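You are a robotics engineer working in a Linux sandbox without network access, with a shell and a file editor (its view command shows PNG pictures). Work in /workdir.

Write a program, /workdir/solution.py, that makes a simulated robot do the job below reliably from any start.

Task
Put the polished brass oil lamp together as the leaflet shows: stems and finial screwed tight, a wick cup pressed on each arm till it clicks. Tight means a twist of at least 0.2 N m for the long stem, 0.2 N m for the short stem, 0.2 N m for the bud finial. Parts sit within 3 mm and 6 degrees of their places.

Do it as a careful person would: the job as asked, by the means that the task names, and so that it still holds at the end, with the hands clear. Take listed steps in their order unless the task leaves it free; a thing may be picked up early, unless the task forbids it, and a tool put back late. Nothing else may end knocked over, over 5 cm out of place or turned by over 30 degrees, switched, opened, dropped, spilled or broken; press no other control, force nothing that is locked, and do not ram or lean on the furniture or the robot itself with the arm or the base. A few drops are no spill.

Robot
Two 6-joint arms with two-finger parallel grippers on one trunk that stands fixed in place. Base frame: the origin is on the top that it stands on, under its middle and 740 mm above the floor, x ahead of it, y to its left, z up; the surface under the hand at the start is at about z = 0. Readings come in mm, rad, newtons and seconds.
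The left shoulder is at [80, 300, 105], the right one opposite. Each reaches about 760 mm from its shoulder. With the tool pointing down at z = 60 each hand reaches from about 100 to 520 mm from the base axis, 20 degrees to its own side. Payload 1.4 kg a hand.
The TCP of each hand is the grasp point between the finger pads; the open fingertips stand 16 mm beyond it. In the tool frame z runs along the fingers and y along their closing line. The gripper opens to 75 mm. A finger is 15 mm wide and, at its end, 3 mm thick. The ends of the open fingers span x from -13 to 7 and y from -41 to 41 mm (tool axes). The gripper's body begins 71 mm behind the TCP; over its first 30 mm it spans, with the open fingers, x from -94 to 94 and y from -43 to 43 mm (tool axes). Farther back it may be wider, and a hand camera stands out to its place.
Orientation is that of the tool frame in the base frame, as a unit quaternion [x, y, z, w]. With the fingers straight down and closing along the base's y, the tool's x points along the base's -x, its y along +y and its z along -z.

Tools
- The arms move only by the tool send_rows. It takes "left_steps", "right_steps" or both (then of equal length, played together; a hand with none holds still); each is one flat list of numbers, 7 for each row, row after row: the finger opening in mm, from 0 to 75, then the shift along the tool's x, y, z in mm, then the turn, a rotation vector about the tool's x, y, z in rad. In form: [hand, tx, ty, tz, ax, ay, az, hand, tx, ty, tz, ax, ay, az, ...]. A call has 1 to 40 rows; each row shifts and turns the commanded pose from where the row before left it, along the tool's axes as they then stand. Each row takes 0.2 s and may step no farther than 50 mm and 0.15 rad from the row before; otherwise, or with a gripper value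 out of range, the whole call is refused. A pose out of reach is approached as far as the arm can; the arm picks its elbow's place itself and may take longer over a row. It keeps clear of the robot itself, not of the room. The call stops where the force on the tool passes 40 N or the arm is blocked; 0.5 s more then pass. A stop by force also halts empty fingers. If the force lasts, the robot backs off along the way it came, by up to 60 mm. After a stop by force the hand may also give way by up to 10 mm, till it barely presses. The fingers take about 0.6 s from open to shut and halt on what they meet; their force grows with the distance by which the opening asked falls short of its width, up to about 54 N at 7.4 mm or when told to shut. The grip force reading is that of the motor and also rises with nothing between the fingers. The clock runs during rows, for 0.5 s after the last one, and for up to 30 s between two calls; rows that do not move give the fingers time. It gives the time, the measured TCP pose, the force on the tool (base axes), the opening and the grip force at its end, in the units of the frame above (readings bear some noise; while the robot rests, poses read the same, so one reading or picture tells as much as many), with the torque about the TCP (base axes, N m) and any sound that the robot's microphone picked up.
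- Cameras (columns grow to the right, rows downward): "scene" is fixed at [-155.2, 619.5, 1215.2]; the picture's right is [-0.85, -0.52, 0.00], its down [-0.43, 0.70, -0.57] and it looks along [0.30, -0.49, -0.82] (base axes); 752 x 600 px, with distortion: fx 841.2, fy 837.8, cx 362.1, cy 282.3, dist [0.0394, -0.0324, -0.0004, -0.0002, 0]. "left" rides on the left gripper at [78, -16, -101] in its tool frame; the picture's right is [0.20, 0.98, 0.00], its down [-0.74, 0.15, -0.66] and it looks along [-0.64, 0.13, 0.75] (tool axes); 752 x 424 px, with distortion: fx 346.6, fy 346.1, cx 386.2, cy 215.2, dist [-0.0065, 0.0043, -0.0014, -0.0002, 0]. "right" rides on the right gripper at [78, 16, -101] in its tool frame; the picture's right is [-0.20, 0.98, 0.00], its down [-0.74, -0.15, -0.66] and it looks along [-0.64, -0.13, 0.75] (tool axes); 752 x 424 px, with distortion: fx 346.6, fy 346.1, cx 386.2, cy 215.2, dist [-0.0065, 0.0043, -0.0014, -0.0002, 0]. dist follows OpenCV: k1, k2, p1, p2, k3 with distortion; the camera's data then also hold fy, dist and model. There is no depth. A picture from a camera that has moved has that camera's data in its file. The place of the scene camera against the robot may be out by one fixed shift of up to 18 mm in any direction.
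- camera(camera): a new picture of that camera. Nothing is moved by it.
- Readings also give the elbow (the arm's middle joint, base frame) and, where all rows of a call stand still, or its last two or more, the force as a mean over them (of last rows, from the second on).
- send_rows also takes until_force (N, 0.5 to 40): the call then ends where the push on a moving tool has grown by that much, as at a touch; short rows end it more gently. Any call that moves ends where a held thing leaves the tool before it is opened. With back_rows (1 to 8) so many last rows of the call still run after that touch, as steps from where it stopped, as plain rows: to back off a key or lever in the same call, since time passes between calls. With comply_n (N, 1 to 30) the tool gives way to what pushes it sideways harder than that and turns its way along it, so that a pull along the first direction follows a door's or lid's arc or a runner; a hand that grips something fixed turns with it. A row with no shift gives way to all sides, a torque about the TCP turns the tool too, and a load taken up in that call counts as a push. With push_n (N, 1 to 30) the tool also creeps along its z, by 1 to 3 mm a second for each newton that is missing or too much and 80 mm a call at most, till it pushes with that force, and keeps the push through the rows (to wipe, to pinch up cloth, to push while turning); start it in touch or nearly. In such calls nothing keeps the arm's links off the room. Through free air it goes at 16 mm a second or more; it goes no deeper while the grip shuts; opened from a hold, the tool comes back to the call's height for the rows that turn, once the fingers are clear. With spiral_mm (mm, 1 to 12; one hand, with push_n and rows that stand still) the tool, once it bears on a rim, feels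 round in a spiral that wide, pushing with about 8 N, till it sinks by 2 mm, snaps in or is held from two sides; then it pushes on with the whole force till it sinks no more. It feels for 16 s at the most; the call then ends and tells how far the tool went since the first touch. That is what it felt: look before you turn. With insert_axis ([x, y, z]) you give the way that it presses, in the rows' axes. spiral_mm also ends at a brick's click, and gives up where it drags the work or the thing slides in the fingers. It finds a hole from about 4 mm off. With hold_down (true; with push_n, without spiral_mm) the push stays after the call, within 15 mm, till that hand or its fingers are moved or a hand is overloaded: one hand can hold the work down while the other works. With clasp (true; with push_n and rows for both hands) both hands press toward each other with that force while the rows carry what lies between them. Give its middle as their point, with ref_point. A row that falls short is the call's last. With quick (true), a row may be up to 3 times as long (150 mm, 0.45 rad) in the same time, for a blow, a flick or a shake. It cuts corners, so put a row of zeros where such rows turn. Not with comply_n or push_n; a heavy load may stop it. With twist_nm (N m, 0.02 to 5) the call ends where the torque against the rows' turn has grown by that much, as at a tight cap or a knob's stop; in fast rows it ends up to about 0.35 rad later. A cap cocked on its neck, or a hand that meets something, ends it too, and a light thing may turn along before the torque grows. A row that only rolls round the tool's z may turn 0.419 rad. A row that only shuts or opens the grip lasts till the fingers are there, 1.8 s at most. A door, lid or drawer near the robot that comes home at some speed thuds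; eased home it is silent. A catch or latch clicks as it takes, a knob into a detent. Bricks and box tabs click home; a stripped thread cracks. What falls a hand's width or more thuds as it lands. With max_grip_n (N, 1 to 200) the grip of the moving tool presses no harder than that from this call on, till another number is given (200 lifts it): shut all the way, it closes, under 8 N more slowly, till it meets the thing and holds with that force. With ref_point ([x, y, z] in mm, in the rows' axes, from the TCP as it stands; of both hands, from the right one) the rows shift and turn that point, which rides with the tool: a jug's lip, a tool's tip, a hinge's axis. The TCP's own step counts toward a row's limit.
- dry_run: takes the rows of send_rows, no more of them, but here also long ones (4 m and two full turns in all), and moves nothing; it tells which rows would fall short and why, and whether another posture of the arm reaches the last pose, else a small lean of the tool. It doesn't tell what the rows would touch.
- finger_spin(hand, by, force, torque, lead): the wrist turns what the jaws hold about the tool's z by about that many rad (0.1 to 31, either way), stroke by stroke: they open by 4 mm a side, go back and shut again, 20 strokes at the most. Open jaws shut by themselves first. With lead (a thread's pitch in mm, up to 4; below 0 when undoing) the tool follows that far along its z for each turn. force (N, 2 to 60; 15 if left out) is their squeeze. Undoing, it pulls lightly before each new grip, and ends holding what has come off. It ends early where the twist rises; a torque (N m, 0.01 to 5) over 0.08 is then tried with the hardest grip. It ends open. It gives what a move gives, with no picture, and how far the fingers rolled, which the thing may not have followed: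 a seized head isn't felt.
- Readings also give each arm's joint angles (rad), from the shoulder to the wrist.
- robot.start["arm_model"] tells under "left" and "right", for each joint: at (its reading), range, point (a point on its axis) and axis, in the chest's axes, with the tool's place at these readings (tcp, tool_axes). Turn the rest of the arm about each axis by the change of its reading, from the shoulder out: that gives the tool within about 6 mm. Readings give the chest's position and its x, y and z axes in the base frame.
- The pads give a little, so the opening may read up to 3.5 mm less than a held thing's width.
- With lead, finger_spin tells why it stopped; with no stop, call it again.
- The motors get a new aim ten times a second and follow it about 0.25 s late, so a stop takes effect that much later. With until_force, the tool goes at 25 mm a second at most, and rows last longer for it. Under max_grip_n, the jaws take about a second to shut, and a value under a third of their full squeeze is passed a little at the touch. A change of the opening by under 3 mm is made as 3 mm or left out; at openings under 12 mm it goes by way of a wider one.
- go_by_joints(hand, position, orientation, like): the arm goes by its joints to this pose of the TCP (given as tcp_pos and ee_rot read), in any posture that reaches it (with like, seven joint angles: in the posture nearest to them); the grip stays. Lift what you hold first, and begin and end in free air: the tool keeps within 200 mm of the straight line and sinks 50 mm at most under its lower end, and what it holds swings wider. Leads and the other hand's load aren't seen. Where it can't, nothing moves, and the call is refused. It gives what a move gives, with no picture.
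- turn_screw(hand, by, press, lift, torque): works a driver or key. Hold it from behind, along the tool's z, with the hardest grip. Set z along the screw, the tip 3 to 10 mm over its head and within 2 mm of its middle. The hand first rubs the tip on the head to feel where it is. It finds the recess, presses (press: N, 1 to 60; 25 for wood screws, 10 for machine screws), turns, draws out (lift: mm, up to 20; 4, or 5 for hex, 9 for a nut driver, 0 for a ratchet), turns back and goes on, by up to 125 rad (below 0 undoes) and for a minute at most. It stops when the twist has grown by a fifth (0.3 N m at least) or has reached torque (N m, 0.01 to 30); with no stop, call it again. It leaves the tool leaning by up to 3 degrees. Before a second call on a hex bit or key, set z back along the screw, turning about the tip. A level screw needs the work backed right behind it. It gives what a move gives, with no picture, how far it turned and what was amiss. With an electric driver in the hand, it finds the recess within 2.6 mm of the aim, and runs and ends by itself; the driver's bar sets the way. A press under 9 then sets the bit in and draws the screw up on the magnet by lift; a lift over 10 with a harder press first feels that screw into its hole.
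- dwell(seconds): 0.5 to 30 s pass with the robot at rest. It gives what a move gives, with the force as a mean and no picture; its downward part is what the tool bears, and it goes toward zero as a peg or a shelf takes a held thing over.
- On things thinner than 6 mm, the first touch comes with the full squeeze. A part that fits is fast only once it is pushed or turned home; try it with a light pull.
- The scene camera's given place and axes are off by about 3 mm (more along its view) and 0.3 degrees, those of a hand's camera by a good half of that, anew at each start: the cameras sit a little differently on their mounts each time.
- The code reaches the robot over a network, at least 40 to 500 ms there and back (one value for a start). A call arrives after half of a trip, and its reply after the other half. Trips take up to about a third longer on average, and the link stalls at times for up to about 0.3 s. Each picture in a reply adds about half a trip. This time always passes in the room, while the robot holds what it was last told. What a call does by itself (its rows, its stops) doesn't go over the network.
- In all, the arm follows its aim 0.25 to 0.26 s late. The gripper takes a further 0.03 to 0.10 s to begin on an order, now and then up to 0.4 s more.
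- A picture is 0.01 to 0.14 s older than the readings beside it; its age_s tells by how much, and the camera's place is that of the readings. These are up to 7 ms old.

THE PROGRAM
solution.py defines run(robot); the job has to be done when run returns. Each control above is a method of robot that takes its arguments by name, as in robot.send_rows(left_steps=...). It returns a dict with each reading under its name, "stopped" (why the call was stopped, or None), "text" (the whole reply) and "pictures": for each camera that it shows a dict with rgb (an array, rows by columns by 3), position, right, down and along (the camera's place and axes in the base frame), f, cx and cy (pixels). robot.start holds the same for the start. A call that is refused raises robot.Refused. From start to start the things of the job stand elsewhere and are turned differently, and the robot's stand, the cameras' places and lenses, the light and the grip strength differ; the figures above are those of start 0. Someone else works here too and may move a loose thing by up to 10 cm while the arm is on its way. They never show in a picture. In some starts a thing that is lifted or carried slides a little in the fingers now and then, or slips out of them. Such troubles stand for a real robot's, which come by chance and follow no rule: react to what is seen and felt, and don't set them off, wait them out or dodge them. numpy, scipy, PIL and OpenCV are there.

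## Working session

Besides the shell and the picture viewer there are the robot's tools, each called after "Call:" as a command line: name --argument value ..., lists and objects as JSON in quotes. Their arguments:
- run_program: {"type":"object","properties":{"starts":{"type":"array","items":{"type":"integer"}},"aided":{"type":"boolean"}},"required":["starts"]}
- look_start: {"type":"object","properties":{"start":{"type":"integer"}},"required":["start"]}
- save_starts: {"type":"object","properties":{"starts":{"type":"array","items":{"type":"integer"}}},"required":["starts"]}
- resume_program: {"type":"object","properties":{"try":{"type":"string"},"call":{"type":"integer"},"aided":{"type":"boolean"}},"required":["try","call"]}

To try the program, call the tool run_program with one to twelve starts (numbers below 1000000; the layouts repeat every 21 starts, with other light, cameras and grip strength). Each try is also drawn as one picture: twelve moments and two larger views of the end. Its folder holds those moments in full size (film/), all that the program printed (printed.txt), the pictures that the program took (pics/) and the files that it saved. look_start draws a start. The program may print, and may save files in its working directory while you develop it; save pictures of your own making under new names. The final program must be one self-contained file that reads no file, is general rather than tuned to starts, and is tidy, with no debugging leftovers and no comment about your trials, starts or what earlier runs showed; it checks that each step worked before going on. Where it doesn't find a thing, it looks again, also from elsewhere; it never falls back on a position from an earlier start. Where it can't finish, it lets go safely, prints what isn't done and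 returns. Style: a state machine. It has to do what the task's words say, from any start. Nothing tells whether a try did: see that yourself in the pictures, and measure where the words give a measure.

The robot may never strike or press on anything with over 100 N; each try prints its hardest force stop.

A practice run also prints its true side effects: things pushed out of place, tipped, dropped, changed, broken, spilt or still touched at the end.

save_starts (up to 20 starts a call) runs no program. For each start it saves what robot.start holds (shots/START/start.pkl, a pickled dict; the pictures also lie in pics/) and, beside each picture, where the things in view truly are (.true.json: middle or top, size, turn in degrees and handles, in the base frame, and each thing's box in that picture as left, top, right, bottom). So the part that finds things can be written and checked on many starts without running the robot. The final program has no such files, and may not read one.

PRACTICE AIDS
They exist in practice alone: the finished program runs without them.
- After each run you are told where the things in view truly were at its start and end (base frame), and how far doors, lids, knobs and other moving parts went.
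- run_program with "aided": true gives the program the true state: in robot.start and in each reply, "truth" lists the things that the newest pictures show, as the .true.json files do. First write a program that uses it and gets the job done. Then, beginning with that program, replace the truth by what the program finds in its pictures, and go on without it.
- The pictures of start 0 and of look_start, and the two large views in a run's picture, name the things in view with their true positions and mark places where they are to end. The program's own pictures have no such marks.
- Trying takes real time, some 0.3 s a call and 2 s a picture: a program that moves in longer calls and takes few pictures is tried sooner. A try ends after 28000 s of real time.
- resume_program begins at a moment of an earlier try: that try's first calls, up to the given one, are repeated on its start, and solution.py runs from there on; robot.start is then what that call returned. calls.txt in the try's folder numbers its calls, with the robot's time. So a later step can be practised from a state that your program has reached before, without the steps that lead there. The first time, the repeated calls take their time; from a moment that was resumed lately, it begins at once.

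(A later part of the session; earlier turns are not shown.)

Call:
run_program --starts '[1,2,3,4,5,6,7,8,9,10,11,20]' --aided true

```text
start 1: the program ran to its end; ended at 1735 s after 1032 calls; force stops 0; side effects: none; picture: runs/030_start1/film.png
truly, at the start (base frame, mm): lamp foot middle [344.0, 129.0, 46.0], turned 51.0 degrees; wide drip dish middle [180.0, 504.0, 10.0], turned 9.0 degrees; large bead middle [188.0, 175.0, 14.0], turned -21.0 degrees; five-armed ring middle [427.0, -101.0, 12.0], turned 77.0 degrees; small bead middle [591.0, 453.0, 10.0], turned 58.0 degrees; small star dish middle [491.0, 359.0, 11.0], turned -112.0 degrees; long stem middle [271.0, 313.0, 14.0], turned 1.0 degrees; short stem middle [382.0, 424.0, 13.0], turned 75.0 degrees; bud finial middle [396.0, -274.0, 13.0], turned 66.0 degrees; wick cup middle [535.0, 174.0, 11.0], turned 78.0 degrees; wick cup middle [85.0, 96.0, 11.0], turned 14.0 degrees; wick cup middle [302.0, -70.0, 11.0], turned 1.0 degrees; wick cup middle [161.0, 57.0, 11.0], turned -149.0 degrees; wick cup middle [523.0, 52.0, 11.0], turned 44.0 degrees; leaflet middle [684.0, 200.0, 133.0], turned -90.0 degrees
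truly, at the end (base frame, mm): lamp foot middle [279.0, 6.0, 46.0], turned 42.0 degrees; wide drip dish middle [279.0, 5.0, 44.0], turned -152.0 degrees; large bead middle [279.0, 6.0, 68.0], turned -105.0 degrees; five-armed ring middle [285.0, 8.0, 144.0], turned 116.0 degrees; small bead middle [279.0, 5.0, 166.0], turned -24.0 degrees; small star dish middle [279.0, 6.0, 225.0], turned -175.0 degrees; long stem middle [279.0, 6.0, 133.0], turned 131.0 degrees; short stem middle [279.0, 6.0, 210.0], turned 131.0 degrees; bud finial middle [279.0, 6.0, 263.0], turned -113.0 degrees; wick cup middle [341.0, 35.0, 157.0], turned -13.0 degrees; wick cup middle [212.0, 18.0, 157.0], turned 138.0 degrees; wick cup middle [247.0, -54.0, 157.0], turned 80.0 degrees; wick cup middle [270.0, 73.0, 157.0], turned 176.0 degrees; wick cup middle [326.0, -44.0, 157.0], turned 121.0 degrees
365 pick: the small bead is not where it was seen
left 0 calls 1032 cpu 90 wall 2286

start 2: the program ran to its end; ended at 8 s after 11 calls; force stops 0; side effects: none; picture: runs/030_start2/film.png
truly, at the start (base frame, mm): lamp foot middle [479.0, 106.0, 46.0], turned 100.0 degrees; wide drip dish middle [339.0, 482.0, 10.0], turned 94.0 degrees; large bead middle [239.0, 57.0, 14.0], turned -60.0 degrees; five-armed ring middle [434.0, -151.0, 12.0], turned -87.0 degrees; small bead middle [359.0, 147.0, 10.0], turned 5.0 degrees; small star dish middle [515.0, 455.0, 11.0], turned -167.0 degrees; long stem middle [328.0, 46.0, 14.0], turned 87.0 degrees; short stem middle [419.0, 275.0, 13.0], turned 49.0 degrees; bud finial middle [262.0, -28.0, 13.0], turned 152.0 degrees; wick cup middle [225.0, 130.0, 11.0], turned -169.0 degrees; wick cup middle [395.0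, -293.0, 11.0], turned -125.0 degrees; wick cup middle [296.0, -160.0, 11.0], turned -34.0 degrees; wick cup middle [480.0, -267.0, 11.0], turned -10.0 degrees; wick cup middle [438.0, -21.0, 11.0], turned 82.0 degrees; leaflet middle [696.0, 73.0, 133.0], turned -92.0 degrees
truly, at the end (base frame, mm): lamp foot middle [479.0, 106.0, 46.0], turned 100.0 degrees; wide drip dish middle [339.0, 482.0, 10.0], turned 94.0 degrees; large bead middle [239.0, 57.0, 14.0], turned -60.0 degrees; five-armed ring middle [434.0, -151.0, 12.0], turned -87.0 degrees; small bead middle [359.0, 147.0, 10.0], turned 5.0 degrees; small star dish middle [515.0, 455.0, 11.0], turned -167.0 degrees; long stem middle [328.0, 46.0, 14.0], turned 87.0 degrees; short stem middle [419.0, 275.0, 13.0], turned 49.0 degrees; bud finial middle [262.0, -28.0, 13.0], turned 152.0 degrees; wick cup middle [225.0, 130.0, 11.0], turned -169.0 degrees; wick cup middle [395.0, -293.0, 11.0], turned -125.0 degrees; wick cup middle [296.0, -160.0, 11.0], turned -34.0 degrees; wick cup middle [480.0, -267.0, 11.0], turned -10.0 degrees; wick cup middle [438.0, -21.0, 11.0], turned 82.0 degrees; leaflet middle [696.0, 73.0, 133.0], turned -92.0 degrees
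2 survey: 75.1 is not a number from 0 to 75
2 recover: 75.1 is not a number from 0 to 75
2 recover: 75.1 is not a number from 0 to 75
2 recover: 75.1 is not a number from 0 to 75
2 recover: 75.1 is not a number from 0 to 75
2 recover: 75.1 is not a number from 0 to 75
2 recover: 75.1 is not a number from 0 to 75
2 recover: 75.1 is not a number from 0 to 75
2 recover: 75.1 is not a number from 0 to 75
left 13 calls 2 cpu 7 wall 34

start 3: the program ran to its end; ended at 1035 s after 596 calls; force stops 0; side effects: none; picture: runs/030_start3/film.png
truly, at the start (base frame, mm): lamp foot middle [379.0, 219.0, 46.0], turned 177.0 degrees; wide drip dish middle [132.0, 494.0, 10.0], turned 88.0 degrees; large bead middle [242.0, 375.0, 14.0], turned 75.0 degrees; five-armed ring middle [454.0, -9.0, 12.0], turned 100.0 degrees; small bead middle [368.0, 357.0, 10.0], turned 23.0 degrees; small star dish middle [302.0, 520.0, 11.0], turned 119.0 degrees; long stem middle [493.0, 383.0, 14.0], turned -122.0 degrees; short stem middle [529.0, 519.0, 13.0], turned 161.0 degrees; bud finial middle [184.0, -150.0, 13.0], turned -123.0 degrees; wick cup middle [296.0, -21.0, 11.0], turned 5.0 degrees; wick cup middle [404.0, -186.0, 11.0], turned -117.0 degrees; wick cup middle [492.0, -279.0, 11.0], turned -76.0 degrees; wick cup middle [364.0, -249.0, 11.0], turned -15.0 degrees; leaflet middle [662.0, 242.0, 133.0], turned -93.0 degrees
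truly, at the end (base frame, mm): lamp foot middle [259.0, 3.0, 46.0], turned 139.0 degrees; wide drip dish middle [259.0, 2.0, 44.0], turned 36.0 degrees; large bead middle [259.0, 2.0, 68.0], turned -145.0 degrees; five-armed ring middle [265.0, 7.0, 144.0], turned 125.0 degrees; small bead middle [259.0, 3.0, 166.0], turned -45.0 degrees; small star dish middle [302.0, 520.0, 11.0], turned 119.0 degrees; long stem middle [259.0, 3.0, 133.0], turned 125.0 degrees; short stem middle [619.0, 487.0, 13.0], turned 82.0 degrees; bud finial middle [283.0, -351.0, 13.0], turned 169.0 degrees; wick cup middle [289.0, -201.0, 11.0], turned -39.0 degrees; wick cup middle [404.0, -186.0, 11.0], turned -117.0 degrees; wick cup middle [153.0, 180.0, 11.0], turned -94.0 degrees; wick cup middle [492.0, -279.0, 11.0], turned -76.0 degrees; wick cup middle [364.0, -249.0, 11.0], turned -15.0 degrees; leaflet middle [662.0, 242.0, 133.0], turned -93.0 degrees
588 pick: the short stem is not where it was seen
589 pick: the short stem cannot be gripped where it lies
590 pick: the short stem cannot be gripped where it lies
591 pick: the short stem cannot be gripped where it lies
592 pick: the short stem cannot be gripped where it lies
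593 pick: the short stem cannot be gripped where it lies
594 pick: the short stem cannot be gripped where it lies
595 pick: the short stem cannot be gripped where it lies
596 pick: the short stem cannot be gripped where it lies
left 8 calls 596 cpu 81 wall 1010

start 4: the program ran to its end; ended at 2117 s after 1292 calls; force stops 0; side effects: lp cup2 is still touched; picture: runs/030_start4/film.png
truly, at the start (base frame, mm): lamp foot middle [502.0, 339.0, 46.0], turned 136.0 degrees; wide drip dish middle [480.0, 593.0, 10.0], turned 132.0 degrees; large bead middle [455.0, 84.0, 14.0], turned 147.0 degrees; five-armed ring middle [266.0, -256.0, 12.0], turned -129.0 degrees; small bead middle [643.0, 359.0, 10.0], turned 120.0 degrees; small star dish middle [696.0, 503.0, 11.0], turned -104.0 degrees; long stem middle [683.0, 244.0, 14.0], turned -118.0 degrees; short stem middle [319.0, 303.0, 13.0], turned 48.0 degrees; bud finial middle [417.0, 157.0, 13.0], turned -153.0 degrees; wick cup middle [95.0, 104.0, 11.0], turned -145.0 degrees; wick cup middle [196.0, 8.0, 11.0], turned 3.0 degrees; wick cup middle [317.0, 103.0, 11.0], turned -133.0 degrees; wick cup middle [298.0, 180.0, 11.0], turned -10.0 degrees; leaflet middle [624.0, -57.0, 133.0], turned -135.0 degrees
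truly, at the end (base frame, mm): lamp foot middle [271.0, 12.0, 46.0], turned 142.0 degrees; wide drip dish middle [271.0, 13.0, 44.0], turned 48.0 degrees; large bead middle [271.0, 13.0, 68.0], turned 125.0 degrees; five-armed ring middle [268.0, 6.0, 144.0], turned -31.0 degrees; small bead middle [271.0, 13.0, 166.0], turned 51.0 degrees; small star dish middle [271.0, 12.0, 225.0], turned -178.0 degrees; long stem middle [271.0, 12.0, 133.0], turned 80.0 degrees; short stem middle [271.0, 12.0, 210.0], turned 119.0 degrees; bud finial middle [271.0, 12.0, 263.0], turned 121.0 degrees; wick cup middle [266.0, 80.0, 157.0], turned -90.0 degrees; wick cup middle [236.0, -46.0, 157.0], turned -9.0 degrees; wick cup middle [27.0, 138.0, 64.0], turned -65.0 degrees; wick cup middle [318.0, 476.0, 11.0], turned -63.0 degrees; wick cup middle [205.0, 28.0, 157.0], turned -48.0 degrees
1268 pick: there is no free path
1285 fit: there is no free path
1286 put_down: there is no place to put the wick cup down
1287 put_down: there is no place to put the wick cup down
1288 put_down: there is no place to put the wick cup down
1289 put_down: there is no place to put the wick cup down
1290 put_down: there is no place to put the wick cup down
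1291 put_down: there is no place to put the wick cup down
1292 put_down: there is no place to put the wick cup down
left 2 calls 1292 cpu 129 wall 2322

start 5: the program ran to its end; ended at 376 s after 152 calls; force stops 0; side effects: none; picture: runs/030_start5/film.png
truly, at the start (base frame, mm): lamp foot middle [298.0, 180.0, 46.0], turned 96.0 degrees; wide drip dish middle [497.0, 510.0, 10.0], turned -87.0 degrees; large bead middle [430.0, 91.0, 14.0], turned 90.0 degrees; five-armed ring middle [300.0, -286.0, 12.0], turned 20.0 degrees; small bead middle [644.0, 192.0, 10.0], turned 96.0 degrees; small star dish middle [433.0, 294.0, 11.0], turned 125.0 degrees; long stem middle [624.0, 321.0, 14.0], turned -86.0 degrees; short stem middle [454.0, -14.0, 13.0], turned -76.0 degrees; bud finial middle [341.0, -69.0, 13.0], turned -167.0 degrees; wick cup middle [146.0, -139.0, 11.0], turned -66.0 degrees; wick cup middle [366.0, 6.0, 11.0], turned -38.0 degrees; wick cup middle [228.0, -61.0, 11.0], turned 97.0 degrees; wick cup middle [77.0, -52.0, 11.0], turned 46.0 degrees; leaflet middle [634.0, -115.0, 133.0], turned -138.0 degrees
truly, at the end (base frame, mm): lamp foot middle [298.0, 180.0, 46.0], turned 96.0 degrees; wide drip dish middle [497.0, 510.0, 10.0], turned -87.0 degrees; five-armed ring middle [300.0, -286.0, 12.0], turned 20.0 degrees; small bead middle [644.0, 192.0, 10.0], turned 96.0 degrees; small star dish middle [433.0, 294.0, 11.0], turned 125.0 degrees; long stem middle [624.0, 321.0, 14.0], turned -86.0 degrees; bud finial middle [341.0, -69.0, 13.0], turned -167.0 degrees; wick cup middle [515.0, 174.0, 11.0], turned -120.0 degrees; wick cup middle [146.0, -139.0, 11.0], turned -66.0 degrees; wick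 cup middle [513.0, 73.0, 11.0], turned 23.0 degrees; wick cup middle [264.0, -150.0, 11.0], turned 92.0 degrees; wick cup middle [77.0, -52.0, 11.0], turned 46.0 degrees; leaflet middle [634.0, -115.0, 133.0], turned -138.0 degrees
76 pick: the bud finial cannot be gripped where it lies
103 pick: the bud finial is not where it was seen
123 pick: the bud finial cannot be gripped where it lies
127 pick: the wick cup is not where it was seen
128 pick: the bud finial cannot be gripped where it lies
149 pick: the bud finial cannot be gripped where it lies
150 pick: the bud finial cannot be gripped where it lies
151 pick: the bud finial cannot be gripped where it lies
left 13 calls 152 cpu 53 wall 338

start 6: the program ran to its end; ended at 2976 s after 1800 calls; force stops 0; side effects: lp cup1 is still touched; lp oil is still touched; picture: runs/030_start6/film.png
truly, at the start (base frame, mm): lamp foot middle [379.0, 196.0, 46.0], turned -8.0 degrees; wide drip dish middle [307.0, 479.0, 10.0], turned 111.0 degrees; large bead middle [527.0, 285.0, 14.0], turned -51.0 degrees; five-armed ring middle [379.0, -21.0, 12.0], turned -92.0 degrees; small bead middle [522.0, 362.0, 10.0], turned -80.0 degrees; small star dish middle [462.0, 476.0, 11.0], turned -115.0 degrees; long stem middle [155.0, 61.0, 14.0], turned -169.0 degrees; short stem middle [166.0, 187.0, 13.0], turned 39.0 degrees; bud finial middle [258.0, 34.0, 13.0], turned -51.0 degrees; wick cup middle [542.0, 72.0, 11.0], turned 64.0 degrees; wick cup middle [255.0, 115.0, 11.0], turned 85.0 degrees; wick cup middle [429.0, -185.0, 11.0], turned 45.0 degrees; wick cup middle [132.0, -66.0, 11.0], turned -70.0 degrees; leaflet middle [692.0, 167.0, 133.0], turned -90.0 degrees
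truly, at the end (base frame, mm): lamp foot middle [279.0, -21.0, 46.0], turned -40.0 degrees; wide drip dish middle [280.0, -22.0, 44.0], turned 38.0 degrees; large bead middle [279.0, -21.0, 68.0], turned -148.0 degrees; five-armed ring middle [273.0, -19.0, 144.0], turned -105.0 degrees; small bead middle [279.0, -20.0, 166.0], turned 161.0 degrees; small star dish middle [279.0, -21.0, 225.0], turned -156.0 degrees; long stem middle [279.0, -21.0, 133.0], turned 115.0 degrees; short stem middle [279.0, -21.0, 210.0], turned 132.0 degrees; bud finial middle [279.0, -21.0, 263.0], turned 174.0 degrees; wick cup middle [276.0, 47.0, 157.0], turned 39.0 degrees; wick cup middle [342.0, 7.0, 171.0], turned 15.0 degrees; wick cup middle [323.0, -74.0, 157.0], turned 117.0 degrees; wick cup middle [214.0, -4.0, 157.0], turned 41.0 degrees; wick cup middle [243.0, -78.0, 157.0], turned -123.0 degrees; leaflet middle [692.0, 167.0, 133.0], turned -90.0 degrees
1263 fit: the wick cup does not go on
1404 fit: the wick cup does not go on
1427 fit: the wick cup cannot be fitted as it is held
1446 fit: the wick cup cannot be fitted as it is held
1695 fit: the wick cup does not go on
1719 fit: the wick cup cannot be fitted as it is held
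left 1 calls 1800 cpu 127 wall 5371

start 7: the program ran to its end; ended at 8 s after 11 calls; force stops 0; side effects: none; picture: runs/030_start7/film.png
truly, at the start (base frame, mm): lamp foot middle [426.0, 113.0, 46.0], turned -173.0 degrees; wide drip dish middle [227.0, 526.0, 10.0], turned -47.0 degrees; large bead middle [235.0, 288.0, 14.0], turned 102.0 degrees; five-armed ring middle [419.0, -130.0, 12.0], turned 110.0 degrees; small bead middle [490.0, 313.0, 10.0], turned 6.0 degrees; small star dish middle [389.0, 351.0, 11.0], turned -37.0 degrees; long stem middle [48.0, 167.0, 14.0], turned 146.0 degrees; short stem middle [168.0, 98.0, 13.0], turned 94.0 degrees; bud finial middle [476.0, -285.0, 13.0], turned 60.0 degrees; wick cup middle [124.0, -96.0, 11.0], turned -18.0 degrees; wick cup middle [222.0, -54.0, 11.0], turned 2.0 degrees; wick cup middle [203.0, 220.0, 11.0], turned 65.0 degrees; wick cup middle [132.0, -231.0, 11.0], turned 41.0 degrees; wick cup middle [145.0, -29.0, 11.0], turned 64.0 degrees; leaflet middle [629.0, 109.0, 133.0], turned -91.0 degrees
truly, at the end (base frame, mm): lamp foot middle [426.0, 113.0, 46.0], turned -173.0 degrees; wide drip dish middle [227.0, 526.0, 10.0], turned -47.0 degrees; large bead middle [235.0, 288.0, 14.0], turned 102.0 degrees; five-armed ring middle [419.0, -130.0, 12.0], turned 110.0 degrees; small bead middle [490.0, 313.0, 10.0], turned 6.0 degrees; small star dish middle [389.0, 351.0, 11.0], turned -37.0 degrees; long stem middle [48.0, 167.0, 14.0], turned 146.0 degrees; short stem middle [168.0, 98.0, 13.0], turned 94.0 degrees; bud finial middle [476.0, -285.0, 13.0], turned 60.0 degrees; wick cup middle [124.0, -96.0, 11.0], turned -18.0 degrees; wick cup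 middle [222.0, -54.0, 11.0], turned 2.0 degrees; wick cup middle [203.0, 220.0, 11.0], turned 65.0 degrees; wick cup middle [132.0, -231.0, 11.0], turned 41.0 degrees; wick cup middle [145.0, -29.0, 11.0], turned 64.0 degrees; leaflet middle [629.0, 109.0, 133.0], turned -91.0 degrees
2 survey: 75.1 is not a number from 0 to 75
2 recover: 75.1 is not a number from 0 to 75
2 recover: 75.1 is not a number from 0 to 75
2 recover: 75.1 is not a number from 0 to 75
2 recover: 75.1 is not a number from 0 to 75
2 recover: 75.1 is not a number from 0 to 75
2 recover: 75.1 is not a number from 0 to 75
2 recover: 75.1 is not a number from 0 to 75
2 recover: 75.1 is not a number from 0 to 75
left 13 calls 2 cpu 6 wall 20

start 8: the program ran to its end; ended at 2166 s after 1055 calls; force stops 0; side effects: none; picture: runs/030_start8/film.png
truly, at the start (base frame, mm): lamp foot middle [342.0, -168.0, 46.0], turned 7.0 degrees; wide drip dish middle [307.0, 222.0, 10.0], turned -29.0 degrees; large bead middle [438.0, 49.0, 14.0], turned -153.0 degrees; five-armed ring middle [471.0, -601.0, 12.0], turned 41.0 degrees; small bead middle [115.0, 33.0, 10.0], turned -68.0 degrees; small star dish middle [508.0, -51.0, 11.0], turned -101.0 degrees; long stem middle [527.0, 165.0, 14.0], turned 57.0 degrees; short stem middle [493.0, -229.0, 13.0], turned 114.0 degrees; bud finial middle [483.0, -423.0, 13.0], turned -72.0 degrees; wick cup middle [197.0, -394.0, 11.0], turned -137.0 degrees; wick cup middle [189.0, -512.0, 11.0], turned 146.0 degrees; wick cup middle [109.0, -564.0, 11.0], turned -50.0 degrees; wick cup middle [413.0, -453.0, 11.0], turned -160.0 degrees
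truly, at the end (base frame, mm): lamp foot middle [269.0, -16.0, 46.0], turned 15.0 degrees; large bead middle [438.0, 49.0, 14.0], turned -153.0 degrees; five-armed ring middle [471.0, -601.0, 12.0], turned 41.0 degrees; small bead middle [115.0, 33.0, 10.0], turned -68.0 degrees; small star dish middle [508.0, -51.0, 11.0], turned -101.0 degrees; long stem middle [527.0, 165.0, 14.0], turned 57.0 degrees; short stem middle [493.0, -229.0, 13.0], turned 114.0 degrees; bud finial middle [483.0, -423.0, 13.0], turned -72.0 degrees; wick cup middle [197.0, -394.0, 11.0], turned -137.0 degrees; wick cup middle [189.0, -512.0, 11.0], turned 146.0 degrees; wick cup middle [109.0, -564.0, 11.0], turned -50.0 degrees; wick cup middle [203.0, -166.0, 11.0], turned -78.0 degrees; wick cup middle [413.0, -453.0, 11.0], turned -160.0 degrees
68 slide_foot: the foot is not where it was seen
70 slide_foot: the foot is not where it was seen
1055 choose: a part is nowhere to be seen
left 12 calls 1055 cpu 128 wall 1547

start 9: the program ran to its end; ended at 2612 s after 1427 calls; force stops 0; side effects: none; picture: runs/030_start9/film.png
truly, at the start (base frame, mm): lamp foot middle [342.0, 70.0, 46.0], turned 176.0 degrees; wide drip dish middle [241.0, 375.0, 10.0], turned -86.0 degrees; large bead middle [416.0, 438.0, 14.0], turned -102.0 degrees; five-armed ring middle [440.0, -213.0, 12.0], turned 83.0 degrees; small bead middle [204.0, 165.0, 10.0], turned -8.0 degrees; small star dish middle [530.0, 286.0, 11.0], turned 174.0 degrees; long stem middle [390.0, 246.0, 14.0], turned 123.0 degrees; short stem middle [546.0, 44.0, 13.0], turned -134.0 degrees; bud finial middle [261.0, -322.0, 13.0], turned -127.0 degrees; wick cup middle [191.0, -397.0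, 11.0], turned 128.0 degrees; wick cup middle [192.0, 89.0, 11.0], turned 52.0 degrees; wick cup middle [131.0, -115.0, 11.0], turned 175.0 degrees; wick cup middle [207.0, -57.0, 11.0], turned 175.0 degrees; wick cup middle [522.0, -388.0, 11.0], turned -137.0 degrees; leaflet middle [698.0, -9.0, 133.0], turned -90.0 degrees
truly, at the end (base frame, mm): lamp foot middle [274.0, -7.0, 46.0], turned 169.0 degrees; wide drip dish middle [274.0, -8.0, 44.0], turned -97.0 degrees; large bead middle [274.0, -7.0, 68.0], turned 167.0 degrees; five-armed ring middle [281.0, -6.0, 144.0], turned 105.0 degrees; small bead middle [274.0, -7.0, 166.0], turned 32.0 degrees; small star dish middle [273.0, -8.0, 225.0], turned 107.0 degrees; long stem middle [274.0, -7.0, 133.0], turned 98.0 degrees; short stem middle [274.0, -7.0, 210.0], turned 96.0 degrees; bud finial middle [274.0, -7.0, 263.0], turned -115.0 degrees; wick cup middle [311.0, -65.0, 157.0], turned -168.0 degrees; wick cup middle [278.0, 61.0, 157.0], turned -13.0 degrees; wick cup middle [231.0, -60.0, 157.0], turned 94.0 degrees; wick cup middle [211.0, 18.0, 157.0], turned -177.0 degrees; wick cup middle [340.0, 10.0, 157.0], turned 157.0 degrees
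57 pick: the wick cup is not where it was seen
1365 fit: the wick cup cannot be fitted as it is held
left 0 calls 1427 cpu 145 wall 2800

start 10: the program ran to its end; ended at 2401 s after 1407 calls; force stops 0; side effects: lp cup3 is still touched; lp cup4 is still touched; picture: runs/030_start10/film.png
truly, at the start (base frame, mm): lamp foot middle [436.0, 39.0, 46.0], turned 96.0 degrees; wide drip dish middle [265.0, 383.0, 10.0], turned 92.0 degrees; large bead middle [455.0, 177.0, 14.0], turned -31.0 degrees; five-armed ring middle [447.0, -211.0, 12.0], turned -16.0 degrees; small bead middle [414.0, 259.0, 10.0], turned 132.0 degrees; small star dish middle [467.0, 348.0, 11.0], turned 107.0 degrees; long stem middle [249.0, 110.0, 14.0], turned -155.0 degrees; short stem middle [348.0, 179.0, 13.0], turned 176.0 degrees; wick cup middle [428.0, -79.0, 11.0], turned 4.0 degrees; wick cup middle [222.0, 40.0, 11.0], turned -176.0 degrees; wick cup middle [238.0, -124.0, 11.0], turned 129.0 degrees; wick cup middle [229.0, -41.0, 11.0], turned -75.0 degrees; wick cup middle [254.0, -343.0, 11.0], turned 145.0 degrees; leaflet middle [676.0, 103.0, 133.0], turned -86.0 degrees
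truly, at the end (base frame, mm): lamp foot middle [270.0, -16.0, 46.0], turned 149.0 degrees; wide drip dish middle [270.0, -16.0, 44.0], turned -70.0 degrees; large bead middle [270.0, -15.0, 68.0], turned -72.0 degrees; five-armed ring middle [271.0, -22.0, 144.0], turned 8.0 degrees; small bead middle [270.0, -15.0, 166.0], turned 17.0 degrees; small star dish middle [270.0, -15.0, 225.0], turned 6.0 degrees; long stem middle [270.0, -16.0, 133.0], turned 76.0 degrees; short stem middle [270.0, -16.0, 210.0], turned -174.0 degrees; bud finial middle [270.0, -16.0, 263.0], turned -167.0 degrees; wick cup middle [223.0, 34.0, 157.0], turned -99.0 degrees; wick cup middle [303.0, 45.0, 157.0], turned 167.0 degrees; wick cup middle [257.0, -107.0, 11.0], turned -161.0 degrees; wick cup middle [279.0, -83.0, 157.0], turned -87.0 degrees; wick cup middle [209.0, -45.0, 157.0], turned -100.0 degrees
64 pick: the wick cup is not where it was seen
1205 fit: the wick cup slipped out of the fingers
1385 pick: the fingers did not get round the wick cup
1392 pick: stopped in row 5 (right hand): the arm was blocked (forearm on something outside); the commanded pose is now the measured one
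1395 pick: stopped in row 8 (right hand): the arm was blocked (forearm on something outside); the commanded pose is now the measured one
1398 pick: stopped in row 5 (right hand): the arm was blocked (forearm on something outside); the commanded pose is now the measured one
1401 pick: stopped in row 5 (right hand): the arm was blocked (forearm on something outside); the commanded pose is now the measured one
1404 pick: stopped in row 5 (right hand): the arm was blocked (forearm on something outside); the commanded pose is now the measured one
1407 pick: stopped in row 4 (right hand): the arm was blocked (forearm on something outside); the commanded pose is now the measured one
left 1 calls 1407 cpu 181 wall 2608

start 11: the program ran to its end; ended at 1644 s after 1059 calls; force stops 0; side effects: none; picture: runs/030_start11/film.png
truly, at the start (base frame, mm): lamp foot middle [189.0, 123.0, 46.0], turned -31.0 degrees; wide drip dish middle [219.0, 340.0, 10.0], turned -170.0 degrees; large bead middle [524.0, 188.0, 14.0], turned -65.0 degrees; five-armed ring middle [471.0, -250.0, 12.0], turned 3.0 degrees; small bead middle [429.0, 78.0, 10.0], turned 92.0 degrees; small star dish middle [362.0, 339.0, 11.0], turned -117.0 degrees; long stem middle [550.0, 351.0, 14.0], turned -169.0 degrees; short stem middle [422.0, -113.0, 13.0], turned 87.0 degrees; bud finial middle [449.0, -402.0, 13.0], turned -80.0 degrees; wick cup middle [243.0, -76.0, 11.0], turned -15.0 degrees; wick cup middle [308.0, -94.0, 11.0], turned 22.0 degrees; wick cup middle [285.0, -192.0, 11.0], turned -84.0 degrees; wick cup middle [523.0, -52.0, 11.0], turned -56.0 degrees; wick cup middle [334.0, -402.0, 11.0], turned -100.0 degrees; leaflet middle [691.0, -2.0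, 133.0], turned -89.0 degrees
truly, at the end (base frame, mm): lamp foot middle [295.0, 43.0, 46.0], turned 5.0 degrees; wide drip dish middle [294.0, 43.0, 44.0], turned 57.0 degrees; large bead middle [295.0, 43.0, 68.0], turned -148.0 degrees; five-armed ring middle [299.0, 38.0, 144.0], turned 43.0 degrees; small bead middle [295.0, 43.0, 166.0], turned 156.0 degrees; small star dish middle [295.0, 43.0, 225.0], turned -172.0 degrees; long stem middle [295.0, 43.0, 133.0], turned 99.0 degrees; short stem middle [295.0, 43.0, 210.0], turned -134.0 degrees; bud finial middle [295.0, 43.0, 263.0], turned -124.0 degrees; wick cup middle [262.0, -17.0, 157.0], turned 15.0 degrees; wick cup middle [228.0, 55.0, 157.0], turned -27.0 degrees; wick cup middle [286.0, 110.0, 157.0], turned -105.0 degrees; wick cup middle [341.0, -7.0, 157.0], turned 26.0 degrees; wick cup middle [356.0, 72.0, 157.0], turned -163.0 degrees
67 pick: the small bead is not where it was seen
995 fit: the wick cup cannot be fitted as it is held
left 0 calls 1059 cpu 105 wall 2065

start 20: the program ran to its end; ended at 902 s after 546 calls; force stops 0; side effects: none; picture: runs/030_start20/film.png
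truly, at the start (base frame, mm): lamp foot middle [394.0, 117.0, 46.0], turned 26.0 degrees; wide drip dish middle [395.0, 438.0, 10.0], turned -132.0 degrees; large bead middle [703.0, 197.0, 14.0], turned 157.0 degrees; five-armed ring middle [289.0, -120.0, 12.0], turned -133.0 degrees; small bead middle [614.0, 398.0, 10.0], turned -104.0 degrees; small star dish middle [661.0, 306.0, 11.0], turned 125.0 degrees; long stem middle [497.0, 280.0, 14.0], turned 66.0 degrees; short stem middle [493.0, -7.0, 13.0], turned -137.0 degrees; bud finial middle [-18.0, -104.0, 13.0], turned -156.0 degrees; wick cup middle [86.0, -136.0, 11.0], turned -40.0 degrees; wick cup middle [90.0, 117.0, 11.0], turned -134.0 degrees; wick cup middle [343.0, 296.0, 11.0], turned 167.0 degrees; wick cup middle [120.0, 49.0, 11.0], turned -30.0 degrees; wick cup middle [163.0, -276.0, 11.0], turned 0.0 degrees; leaflet middle [654.0, -98.0, 133.0], turned -136.0 degrees
truly, at the end (base frame, mm): lamp foot middle [266.0, 5.0, 46.0], turned 23.0 degrees; wide drip dish middle [266.0, 5.0, 44.0], turned 156.0 degrees; large bead middle [266.0, 5.0, 68.0], turned 118.0 degrees; five-armed ring middle [260.0, 7.0, 144.0], turned -103.0 degrees; small bead middle [267.0, 5.0, 166.0], turned -177.0 degrees; small star dish middle [267.0, 5.0, 225.0], turned 41.0 degrees; long stem middle [266.0, 5.0, 133.0], turned 113.0 degrees; short stem middle [266.0, 5.0, 210.0], turned 102.0 degrees; bud finial middle [-18.0, -104.0, 13.0], turned -156.0 degrees; wick cup middle [86.0, -136.0, 11.0], turned -40.0 degrees; wick cup middle [90.0, 117.0, 11.0], turned -134.0 degrees; wick cup middle [343.0, 296.0, 11.0], turned 167.0 degrees; wick cup middle [120.0, 49.0, 11.0], turned -30.0 degrees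; wick cup middle [163.0, -276.0, 11.0], turned 0.0 degrees
538 pick: there is no free path
539 pick: there is no free path
540 pick: there is no free path
541 pick: there is no free path
542 pick: there is no free path
543 pick: there is no free path
544 pick: there is no free path
545 pick: there is no free path
546 pick: there is no free path
left 6 calls 546 cpu 124 wall 1154
```

```bash
cd /workdir
for s in 1 9 11 6 10 4 20; do echo == $s; grep -E "stroke 0\.[0-9]+ True|stroke 0\.(4|6|2[0-9])|check (ring|star|finial|short)|over " runs/030_start$s/trace.txt | sed -e 's/stroke //' | cut -c1-130; done
```

```text
== 1
 303 0.15 True 82.99 -0.05 -0.48 48.50 foot:42 long:146
 314 0.45 True 10.16 -0.03 -0.76 51.30 foot:42 long:140
 359 STATE check ring t=614.6 cpu=43
 361 check ring [ 0.3 -0.1 -1.3] 0.00 False foot:42 ring:126 long:140
 365 STATE recover small t= cpu=44
 509 0.15 True 75.29 -0.06 -0.68 50.70 foot:42 ring:126 long:140 short:159
 518 0.60 False 54.80 0.29 -0.93 47.50 foot:42 ring:116 long:131 short:136
 527 0.28 True 13.80 0.04 -1.12 50.80 foot:42 ring:116 long:131 short:135
 534 STATE check short t= cpu=55
 536 check short [-0.2  0.1 -1.2] 0.00 True foot:42 ring:116 long:131 short:135
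 578 STATE check star t=998.9 cpu=59
 580 check star [ 0.3  0.  -1.3] 1.68 False foot:42 ring:116 star:-170 long:131 short:135
 775 0.15 True 89.19 0.08 -0.12 50.70 foot:42 ring:116 star:-170 long:131 short:135 finial:-103
 784 0.40 True 14.91 0.03 -0.43 51.00 foot:42 ring:115 star:-176 long:131 short:130 finial:-115
 791 STATE check finial t= cpu=70
 793 check finial [-0.2 -0.1 -0.5] 0.00 True foot:42 ring:115 star:-176 long:131 short:130 finial:-115
1024 STATE look_over  t= cpu=89
1031 over ['large'] 1.10 foot:42 ring:116 star:-175 long:131 short:131 finial:-113
== 9
  57 STATE recover cup t= cpu=25
 642 0.15 True 73.66 0.03 -0.15 59.40 foot:170 long:122
 650 0.45 True 0.86 0.18 -0.40 58.60 foot:170 long:120
 698 STATE check ring t=1392.4 cpu=93
 700 check ring [-0.1 -0.  -0.8] 0.00 False foot:170 ring:127 long:120
 846 0.15 True 71.87 -0.07 -0.36 59.10 foot:170 ring:124 long:117 short:131
 856 0.60 False 54.67 0.68 -0.59 58.60 foot:169 ring:104 long:98 short:96
 865 0.28 True 0.28 -0.07 -0.77 59.10 foot:169 ring:104 long:98 short:96
 872 STATE check short t= cpu=105
 874 check short [-0.1 -0.1 -0.8] 0.00 True foot:169 ring:104 long:98 short:96
 910 STATE check star t=1747.4 cpu=108
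 912 check star [-0.5  0.1 -0.6] -4.68 False foot:169 ring:104 star:100 long:98 short:96
 933 STATE check star t=1778.8 cpu=109
 935 check star [-0.3  0.1 -0.4] 1.68 False foot:169 ring:104 star:106 long:98 short:96
1140 0.15 True 62.92 -0.05 -0.11 58.60 foot:169 ring:104 star:107 long:98 short:96 finial:-108
1149 0.40 True 12.89 -0.07 -0.33 58.60 foot:169 ring:104 star:105 long:98 short:94 finial:-116
1156 STATE check finial t= cpu=120
1158 check finial [-0.3  0.  -0.4] 0.00 True foot:169 ring:104 star:105 long:98 short:94 finial:-116
1365 STATE recover cup t= cpu=140
1418 STATE look_over  t= cpu=145
1426 over ['large'] -0.64 foot:169 ring:105 star:107 long:98 short:96 finial:-115
== 11
  67 STATE recover small t= cpu=26
 291 0.15 True 68.80 -0.16 -0.46 55.60 foot:6 long:124
 299 0.45 True 15.30 0.08 -0.71 57.10 foot:5 long:109
 343 STATE check ring t=577.4 cpu=45
 345 check ring [-0.3 -0.2 -0.8] -0.00 False foot:5 ring:54 long:109
 501 0.15 True 73.16 -0.10 -0.87 52.80 foot:5 ring:53 long:109 short:-103
 512 0.60 True 36.12 0.01 -1.12 57.20 foot:5 ring:44 long:100 short:-134
 519 STATE check short t= cpu=56
 521 check short [ 0.4 -0.1 -1.2] 0.00 True foot:5 ring:44 long:100 short:-134
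 558 STATE check star t=907.2 cpu=59
 560 check star [-0.4  0.1 -1.1] 0.48 False foot:5 ring:44 star:-172 long:100 short:-134
 765 0.15 True 78.09 -0.06 -0.47 56.50 foot:5 ring:44 star:-171 long:100 short:-134 finial:-115
 775 0.40 True 26.04 -0.04 -0.75 56.40 foot:5 ring:43 star:-173 long:99 short:-135 finial:-126
 782 STATE check finial t= cpu=70
 784 check finial [ 0.  -0.1 -0.8] 0.00 True foot:5 ring:43 star:-173 long:99 short:-135 finial:-126
 995 STATE recover cup t= cpu=100
1050 STATE look_over  t= cpu=104
1058 over ['large'] -0.89 foot:5 ring:43 star:-172 long:99 short:-134 finial:-124
== 6
 313 0.15 True 69.20 -0.11 -0.65 57.20 foot:-39 long:137
 321 0.45 True 25.05 0.10 -0.89 56.60 foot:-39 long:127
 368 STATE check ring t=725.8 cpu=43
 370 check ring [ 0.  -0.  -1.5] 0.00 False foot:-39 ring:-89 long:127
 524 0.15 True 79.06 -0.05 -0.90 56.90 foot:-39 ring:-89 long:126 short:142
 532 0.60 True 41.20 0.08 -1.17 56.40 foot:-40 ring:-101 long:115 short:112
 539 STATE check short t= cpu=53
 541 check short [-0.  -0.1 -1.4] 0.00 True foot:-40 ring:-101 long:115 short:112
 589 STATE check star t=1124.8 cpu=57
 591 check star [-0.2  0.2 -1.2] 0.12 False foot:-40 ring:-101 star:-174 long:115 short:112
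 771 0.15 True 77.07 -0.06 -0.25 56.50 foot:-40 ring:-101 star:-174 long:115 short:112 finial:160
 780 0.40 True 10.70 0.00 -0.51 57.00 foot:-40 ring:-102 star:-176 long:115 short:110 finial:148
 787 STATE check finial t= cpu=67
 789 check finial [ 0.2 -0.1 -0.6] 0.00 True foot:-40 ring:-102 star:-176 long:115 short:110 finial:148
1263 STATE recover cup t=2217.0 cpu=98
1404 STATE recover cup t=2429.2 cpu=105
1427 STATE recover cup t= cpu=106
1446 STATE recover cup t= cpu=108
1695 STATE recover cup t=2815.0 cpu=120
1719 STATE recover cup t= cpu=121
== 10
  64 STATE recover cup t= cpu=36
 734 0.15 True 80.70 -0.12 -1.03 58.70 foot:172 long:128
 742 0.45 True 7.76 0.10 -1.29 58.60 foot:172 long:120
 779 STATE check ring t=1418.0 cpu=106
 781 check ring [ 0.1  0.2 -0.6] -0.00 False foot:172 ring:53 long:120
 937 0.15 True 64.27 -0.07 -0.86 57.70 foot:172 ring:53 long:120 short:-108
 945 0.60 True 35.54 0.05 -1.10 58.20 foot:172 ring:43 long:111 short:-137
 952 STATE check short t= cpu=118
 954 check short [ 0.2 -0.2 -1.3] 0.00 True foot:172 ring:43 long:111 short:-137
 990 STATE check star t=1726.8 cpu=121
 992 check star [-0.5  0.3 -1.6] 0.70 False foot:172 ring:43 star:43 long:111 short:-137
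1174 0.15 True 77.49 -0.09 -0.44 58.50 foot:172 ring:43 star:44 long:111 short:-137 finial:-124
1183 0.40 True 29.28 0.07 -0.71 52.60 foot:172 ring:42 star:41 long:110 short:-139 finial:-133
1190 STATE check finial t= cpu=131
1192 check finial [ 0.2 -0.2 -0.8] 0.00 True foot:172 ring:42 star:41 long:110 short:-139 finial:-133
1205 STATE recover cup t=2083.2 cpu=133
1385 STATE recover cup t=2338.6 cpu=155
1392 STATE recover cup t=2365.2 cpu=163
1395 STATE recover cup t=2373.1 cpu=167
1398 STATE recover cup t=2380.5 cpu=171
1401 STATE recover cup t=2387.6 cpu=174
1404 STATE recover cup t=2394.5 cpu=178
1407 STATE recover cup t=2400.8 cpu=181
== 4
 316 0.15 True 70.85 -0.10 0.13 56.70 foot:142 long:102
 325 0.45 True 21.90 0.06 -0.12 56.50 foot:142 long:91
 371 STATE check ring t=624.6 cpu=45
 373 check ring [-0.1 -0.2 -0.1] -0.00 False foot:142 ring:-19 long:91
 866 0.15 True 73.70 -0.04 -0.16 57.20 foot:142 ring:-19 long:91 short:147
 874 0.60 True 31.59 0.12 -0.41 56.70 foot:142 ring:-31 long:80 short:121
 881 STATE check short t= cpu=88
 883 check short [ 0.   0.4 -0.5] 0.00 True foot:142 ring:-31 long:80 short:121
 919 STATE check star t=1550.5 cpu=90
 921 check star [-0.2  0.1 -0.1] -1.98 False foot:142 ring:-31 star:-176 long:80 short:121
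1115 0.15 True 82.57 -0.05 0.16 56.30 foot:142 ring:-31 star:-176 long:80 short:121 finial:129
1124 0.40 True 8.14 -0.01 -0.12 57.50 foot:142 ring:-31 star:-178 long:80 short:119 finial:121
1131 STATE check finial t= cpu=100
1133 check finial [ 0.1  0.  -0.1] 0.00 True foot:142 ring:-31 star:-178 long:80 short:119 finial:121
1268 STATE recover cup t=2072.9 cpu=117
1285 STATE recover cup t= cpu=124
1286 STATE recover cup t=2107.7 cpu=125
1287 STATE recover cup t=2109.2 cpu=126
1288 STATE recover cup t=2110.6 cpu=126
1289 STATE recover cup t=2112.2 cpu=127
1290 STATE recover cup t=2113.7 cpu=128
1291 STATE recover cup t=2115.2 cpu=128
1292 STATE recover cup t=2116.7 cpu=129
== 20
 267 0.15 True 75.94 -0.09 -0.14 53.50 foot:24 long:133
 276 0.45 True 25.57 0.03 -0.41 53.70 foot:24 long:124
 315 STATE check ring t=509.0 cpu=39
 317 check ring [ 0.1  0.1 -0.5] -0.00 False foot:24 ring:-91 long:124
 462 0.15 True 68.26 -0.06 -0.18 54.20 foot:24 ring:-91 long:124 short:131
 471 0.60 True 49.95 0.11 -0.41 48.70 foot:23 ring:-103 long:113 short:102
 478 STATE check short t= cpu=48
 480 check short [-0.  -0.5 -0.6] 0.00 True foot:23 ring:-103 long:113 short:102
 514 STATE check star t=803.0 cpu=51
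 516 check star [ 0.5 -0.6 -0.4] -4.40 False foot:23 ring:-103 star:36 long:113 short:102
 534 STATE check star t=825.6 cpu=52
 536 check star [ 0.3 -0.5 -0.4] 0.07 False foot:23 ring:-103 star:41 long:113 short:102
 538 STATE recover finial t=834.6 cpu=60
 539 STATE recover finial t=839.8 cpu=67
 540 STATE recover finial t=847.6 cpu=76
 541 STATE recover finial t=857.6 cpu=84
 542 STATE recover finial t=865.5 cpu=93
 543 STATE recover finial t=876.1 cpu=102
 544 STATE recover finial t=885.5 cpu=110
 545 STATE recover finial t=893.8 cpu=117
 546 STATE recover finial t=902.0 cpu=124
```

```bash
cd /workdir; grep -h REPLY runs/030_*/trace.txt | cut -c9- | sed 's/row [0-9]*//' | sort | uniq -c | sort -rn | head; tools/tr 30.6 1085 1270 f | cut -c1-190 | head -70
```

```text
     30 REPLY stopped in  (left hand): the torque grew by the amount asked; the commanded pose is now the measured one None
     26 REPLY None snap
     12 REPLY stopped in  (right hand): the torque grew by the amount asked; the commanded pose is now the measured one None
      6 REPLY stopped in  (right hand): the arm was blocked (forearm on something outside); the commanded pose is now the measured one None
      1 REPLY stopped in  (right hand): the held thing left the tool; the commanded pose is now the measured one None
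1090 look r n=11 | cup 0.77/0.4 err [9.5 -0. -0.2] tilt 0/1 | foot 0.98/0.1 err [10.1 1. -0.3] tilt 0/0
1091 look l n=6 | cup 0.88/0.6 err [10.2 0.4 -0.5] tilt 1/1 | foot 0.00/0.0 err [10. 1. -0.3] tilt 0/0
1091 align True [2.4 1.8 0.8] 0.51
1099 look r n=11 | cup 0.78/0.3 err [8.9 -0.3 -0.8] tilt 0/1 | foot 0.98/0.1 err [10. 0.9 -0.3] tilt 0/0
1100 look l n=6 | cup 0.88/0.6 err [9.5 -0.1 -0.8] tilt 0/1 | foot 0.00/0.0 err [10. 0.9 -0.3] tilt 0/0
1100 align True [1.8 1.4 0.5] 0.36
1108 look r n=10 | cup 0.74/0.3 err [9.4 0.6 -1.2] tilt 0/1 | foot 0.98/0.1 err [9.9 0.8 -0.3] tilt 0/0
1109 look l n=6 | cup 0.88/0.6 err [9.7 0.6 -1. ] tilt 0/1 | foot 0.00/0.0 err [9.9 0.9 -0.3] tilt 0/0
1109 align True [2. 1.1 0.2] 0.26
1117 look r n=10 | cup 0.74/0.3 err [8.9 0.2 -1.1] tilt 0/1 | foot 0.98/0.1 err [9.9 0.8 -0.3] tilt 0/0
1118 look l n=6 | cup 0.88/0.6 err [9.4 0.4 -1.1] tilt 0/1 | foot 0.00/0.0 err [9.8 0.8 -0.3] tilt 0/0
1118 align True [1.7 0.9 0.1] 0.14
1126 look r n=11 | cup 0.83/0.3 err [10.2 0.5 -0.3] tilt 0/1 | foot 0.98/0.1 err [10.8 1.8 -0.3] tilt 0/0
1127 look l n=6 | cup 0.88/0.6 err [10.4 0.6 -0.3] tilt 0/1 | foot 0.00/0.0 err [10.8 1.8 -0.3] tilt 0/0
1127 align True [1.8 1.2 -0. ] 0.05
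1135 enter [2.5 0.7 0.8]
1136 enter [2.9 0.6 -0.1]
1137 enter [2.9 -0.3 0.3]
1139 pull 11.14
1142 look r n=10 | cup 0.73/0.4 err [11.3 1.7 -1.1] tilt 1/1 | foot 0.98/0.1 err [10.6 1.4 -0.3] tilt 0/0
1143 look l n=8 | cup 0.87/0.5 err [10.6 1.3 -0.9] tilt 0/1 | foot 0.00/0.0 err [10.7 1.4 -0.3] tilt 0/0
1143 align True [0.2 3.3 11.3] 0.15
1151 look r n=10 | cup 0.79/0.4 err [8.9 0.7 -0.5] tilt 0/1 | foot 0.98/0.1 err [10.6 1.3 -0.3] tilt 0/0
1152 look l n=7 | cup 0.90/0.6 err [10.2 1.3 -0.7] tilt 1/1 | foot 0.00/0.0 err [10.6 1.3 -0.3] tilt 0/0
1152 align True [2.9 1.4 0.5] 0.64
1160 look r n=10 | cup 0.84/0.3 err [9. 1. -0.4] tilt 0/0 | foot 0.98/0.1 err [10.5 1.3 -0.3] tilt 0/0
1161 look l n=8 | cup 0.89/0.6 err [9.7 1.1 -0.3] tilt 0/0 | foot 0.00/0.0 err [10.5 1.3 -0.3] tilt 0/0
1161 align True [2.5 1.2 -0. ] 0.32
1169 look r n=10 | cup 0.85/0.4 err [10.3 1. 0.2] tilt 0/1 | foot 0.98/0.1 err [10.4 1.2 -0.3] tilt 0/0
1170 look l n=8 | cup 0.89/0.6 err [10.6 1.2 -0.1] tilt 0/1 | foot 0.00/0.0 err [10.4 1.2 -0.3] tilt 0/0
1170 align True [2.3 1.4 0.2] 0.16
1178 look r n=10 | cup 0.80/0.3 err [9.9 2.1 -0.9] tilt 0/0 | foot 0.96/0.1 err [10.4 1.2 -0.3] tilt 0/0
1179 look l n=7 | cup 0.89/0.6 err [10.3 2. -0.7] tilt 0/0 | foot 0.00/0.0 err [10.4 1.2 -0.3] tilt 0/0
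1179 align True [2.1 1.2 -0.4] 0.30
1187 look r n=11 | cup 0.74/0.3 err [9.6 1.2 -0.4] tilt 0/1 | foot 0.98/0.1 err [10.3 1.1 -0.3] tilt 0/0
1188 look l n=7 | cup 0.89/0.6 err [10.1 1.3 -0.5] tilt 0/1 | foot 0.00/0.0 err [10.3 1.2 -0.3] tilt 0/0
1188 align True [1.9 1.6 -0.2] 0.02
1196 enter [0.6 1.7 2.7]
1197 enter [-0.3 1.6 1.1]
1198 enter [-0.6 2. 0.3]
1200 pull 10.91
1203 look r n=10 | cup 0.79/0.4 err [10.3 0.2 0.2] tilt 0/1 | foot 0.96/0.1 err [10.2 1.8 -0.3] tilt 0/0
1204 look l n=8 | cup 0.88/0.5 err [9.6 0.2 -0.3] tilt 0/1 | foot 0.00/0.0 err [10.2 1.6 -0.3] tilt 0/0
1204 align True [0.4 -0.1 13. ] 0.43
1212 look r n=10 | cup 0.80/0.3 err [9.1 -0.1 -0.3] tilt 1/1 | foot 1.00/0.1 err [10.2 1.6 -0.3] tilt 0/0
1213 look l n=6 | cup 0.87/0.6 err [9.6 0.2 -0.5] tilt 0/1 | foot 0.00/0.0 err [10.2 1.5 -0.3] tilt 0/0
1213 align True [1.6 2.1 -0.2] 0.43
1221 look r n=10 | cup 0.74/0.3 err [9. 0.6 -0.7] tilt 0/1 | foot 1.00/0.1 err [10.1 1.5 -0.3] tilt 0/0
1222 look l n=6 | cup 0.88/0.6 err [9.3 0.7 -0.7] tilt 0/1 | foot 0.00/0.0 err [10.1 1.4 -0.3] tilt 0/0
1222 align True [1.4 1.6 -0.4] 0.18
1230 look r n=10 | cup 0.72/0.3 err [8.6 0.2 -0.1] tilt 0/1 | foot 1.00/0.1 err [10.1 1.4 -0.3] tilt 0/0
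1231 look l n=6 | cup 0.88/0.6 err [9.2 0.5 -0.3] tilt 0/1 | foot 0.00/0.0 err [10.1 1.4 -0.3] tilt 0/0
1231 align True [1.3 1.5 -0. ] 0.21
1239 look r n=10 | cup 0.81/0.3 err [8.9 -0.1 -0.4] tilt 0/1 | foot 1.00/0.1 err [10. 1.3 -0.3] tilt 0/0
1240 look l n=6 | cup 0.88/0.6 err [9.5 0.3 -0.5] tilt 0/1 | foot 0.00/0.0 err [10. 1.3 -0.3] tilt 0/0
1240 align True [1.7 1.4 -0.2] 0.36
1248 look r n=10 | cup 0.84/0.3 err [9.7 0.8 -0.7] tilt 0/1 | foot 0.98/0.1 err [10. 1.3 -0.3] tilt 0/0
1249 look l n=6 | cup 0.87/0.6 err [9.7 0.9 -0.6] tilt 0/1 | foot 0.00/0.0 err [10. 1.3 -0.3] tilt 0/0
1249 align True [1.9 1.1 -0.4] 0.29
1257 enter [2.4 -1.9 5.8]
1258 enter [2.3 -2.2 4.3]
1259 enter [2.3 -2.6 3.8]
1261 pull 12.22
1263 PRINT fit: the wick cup does not go on
1263 STATE recover cup t=2217.0
1264 STATE put_down cup t=2218.1
1264 put down [490. 125. 0.] 4.52
1268 look l n=1 | cup 0.84/0.7 err [10.5 0.3 0.1] tilt 0/1 | foot 0.00/0.0 err [10. 2.3 -0.3] tilt 0/0
```

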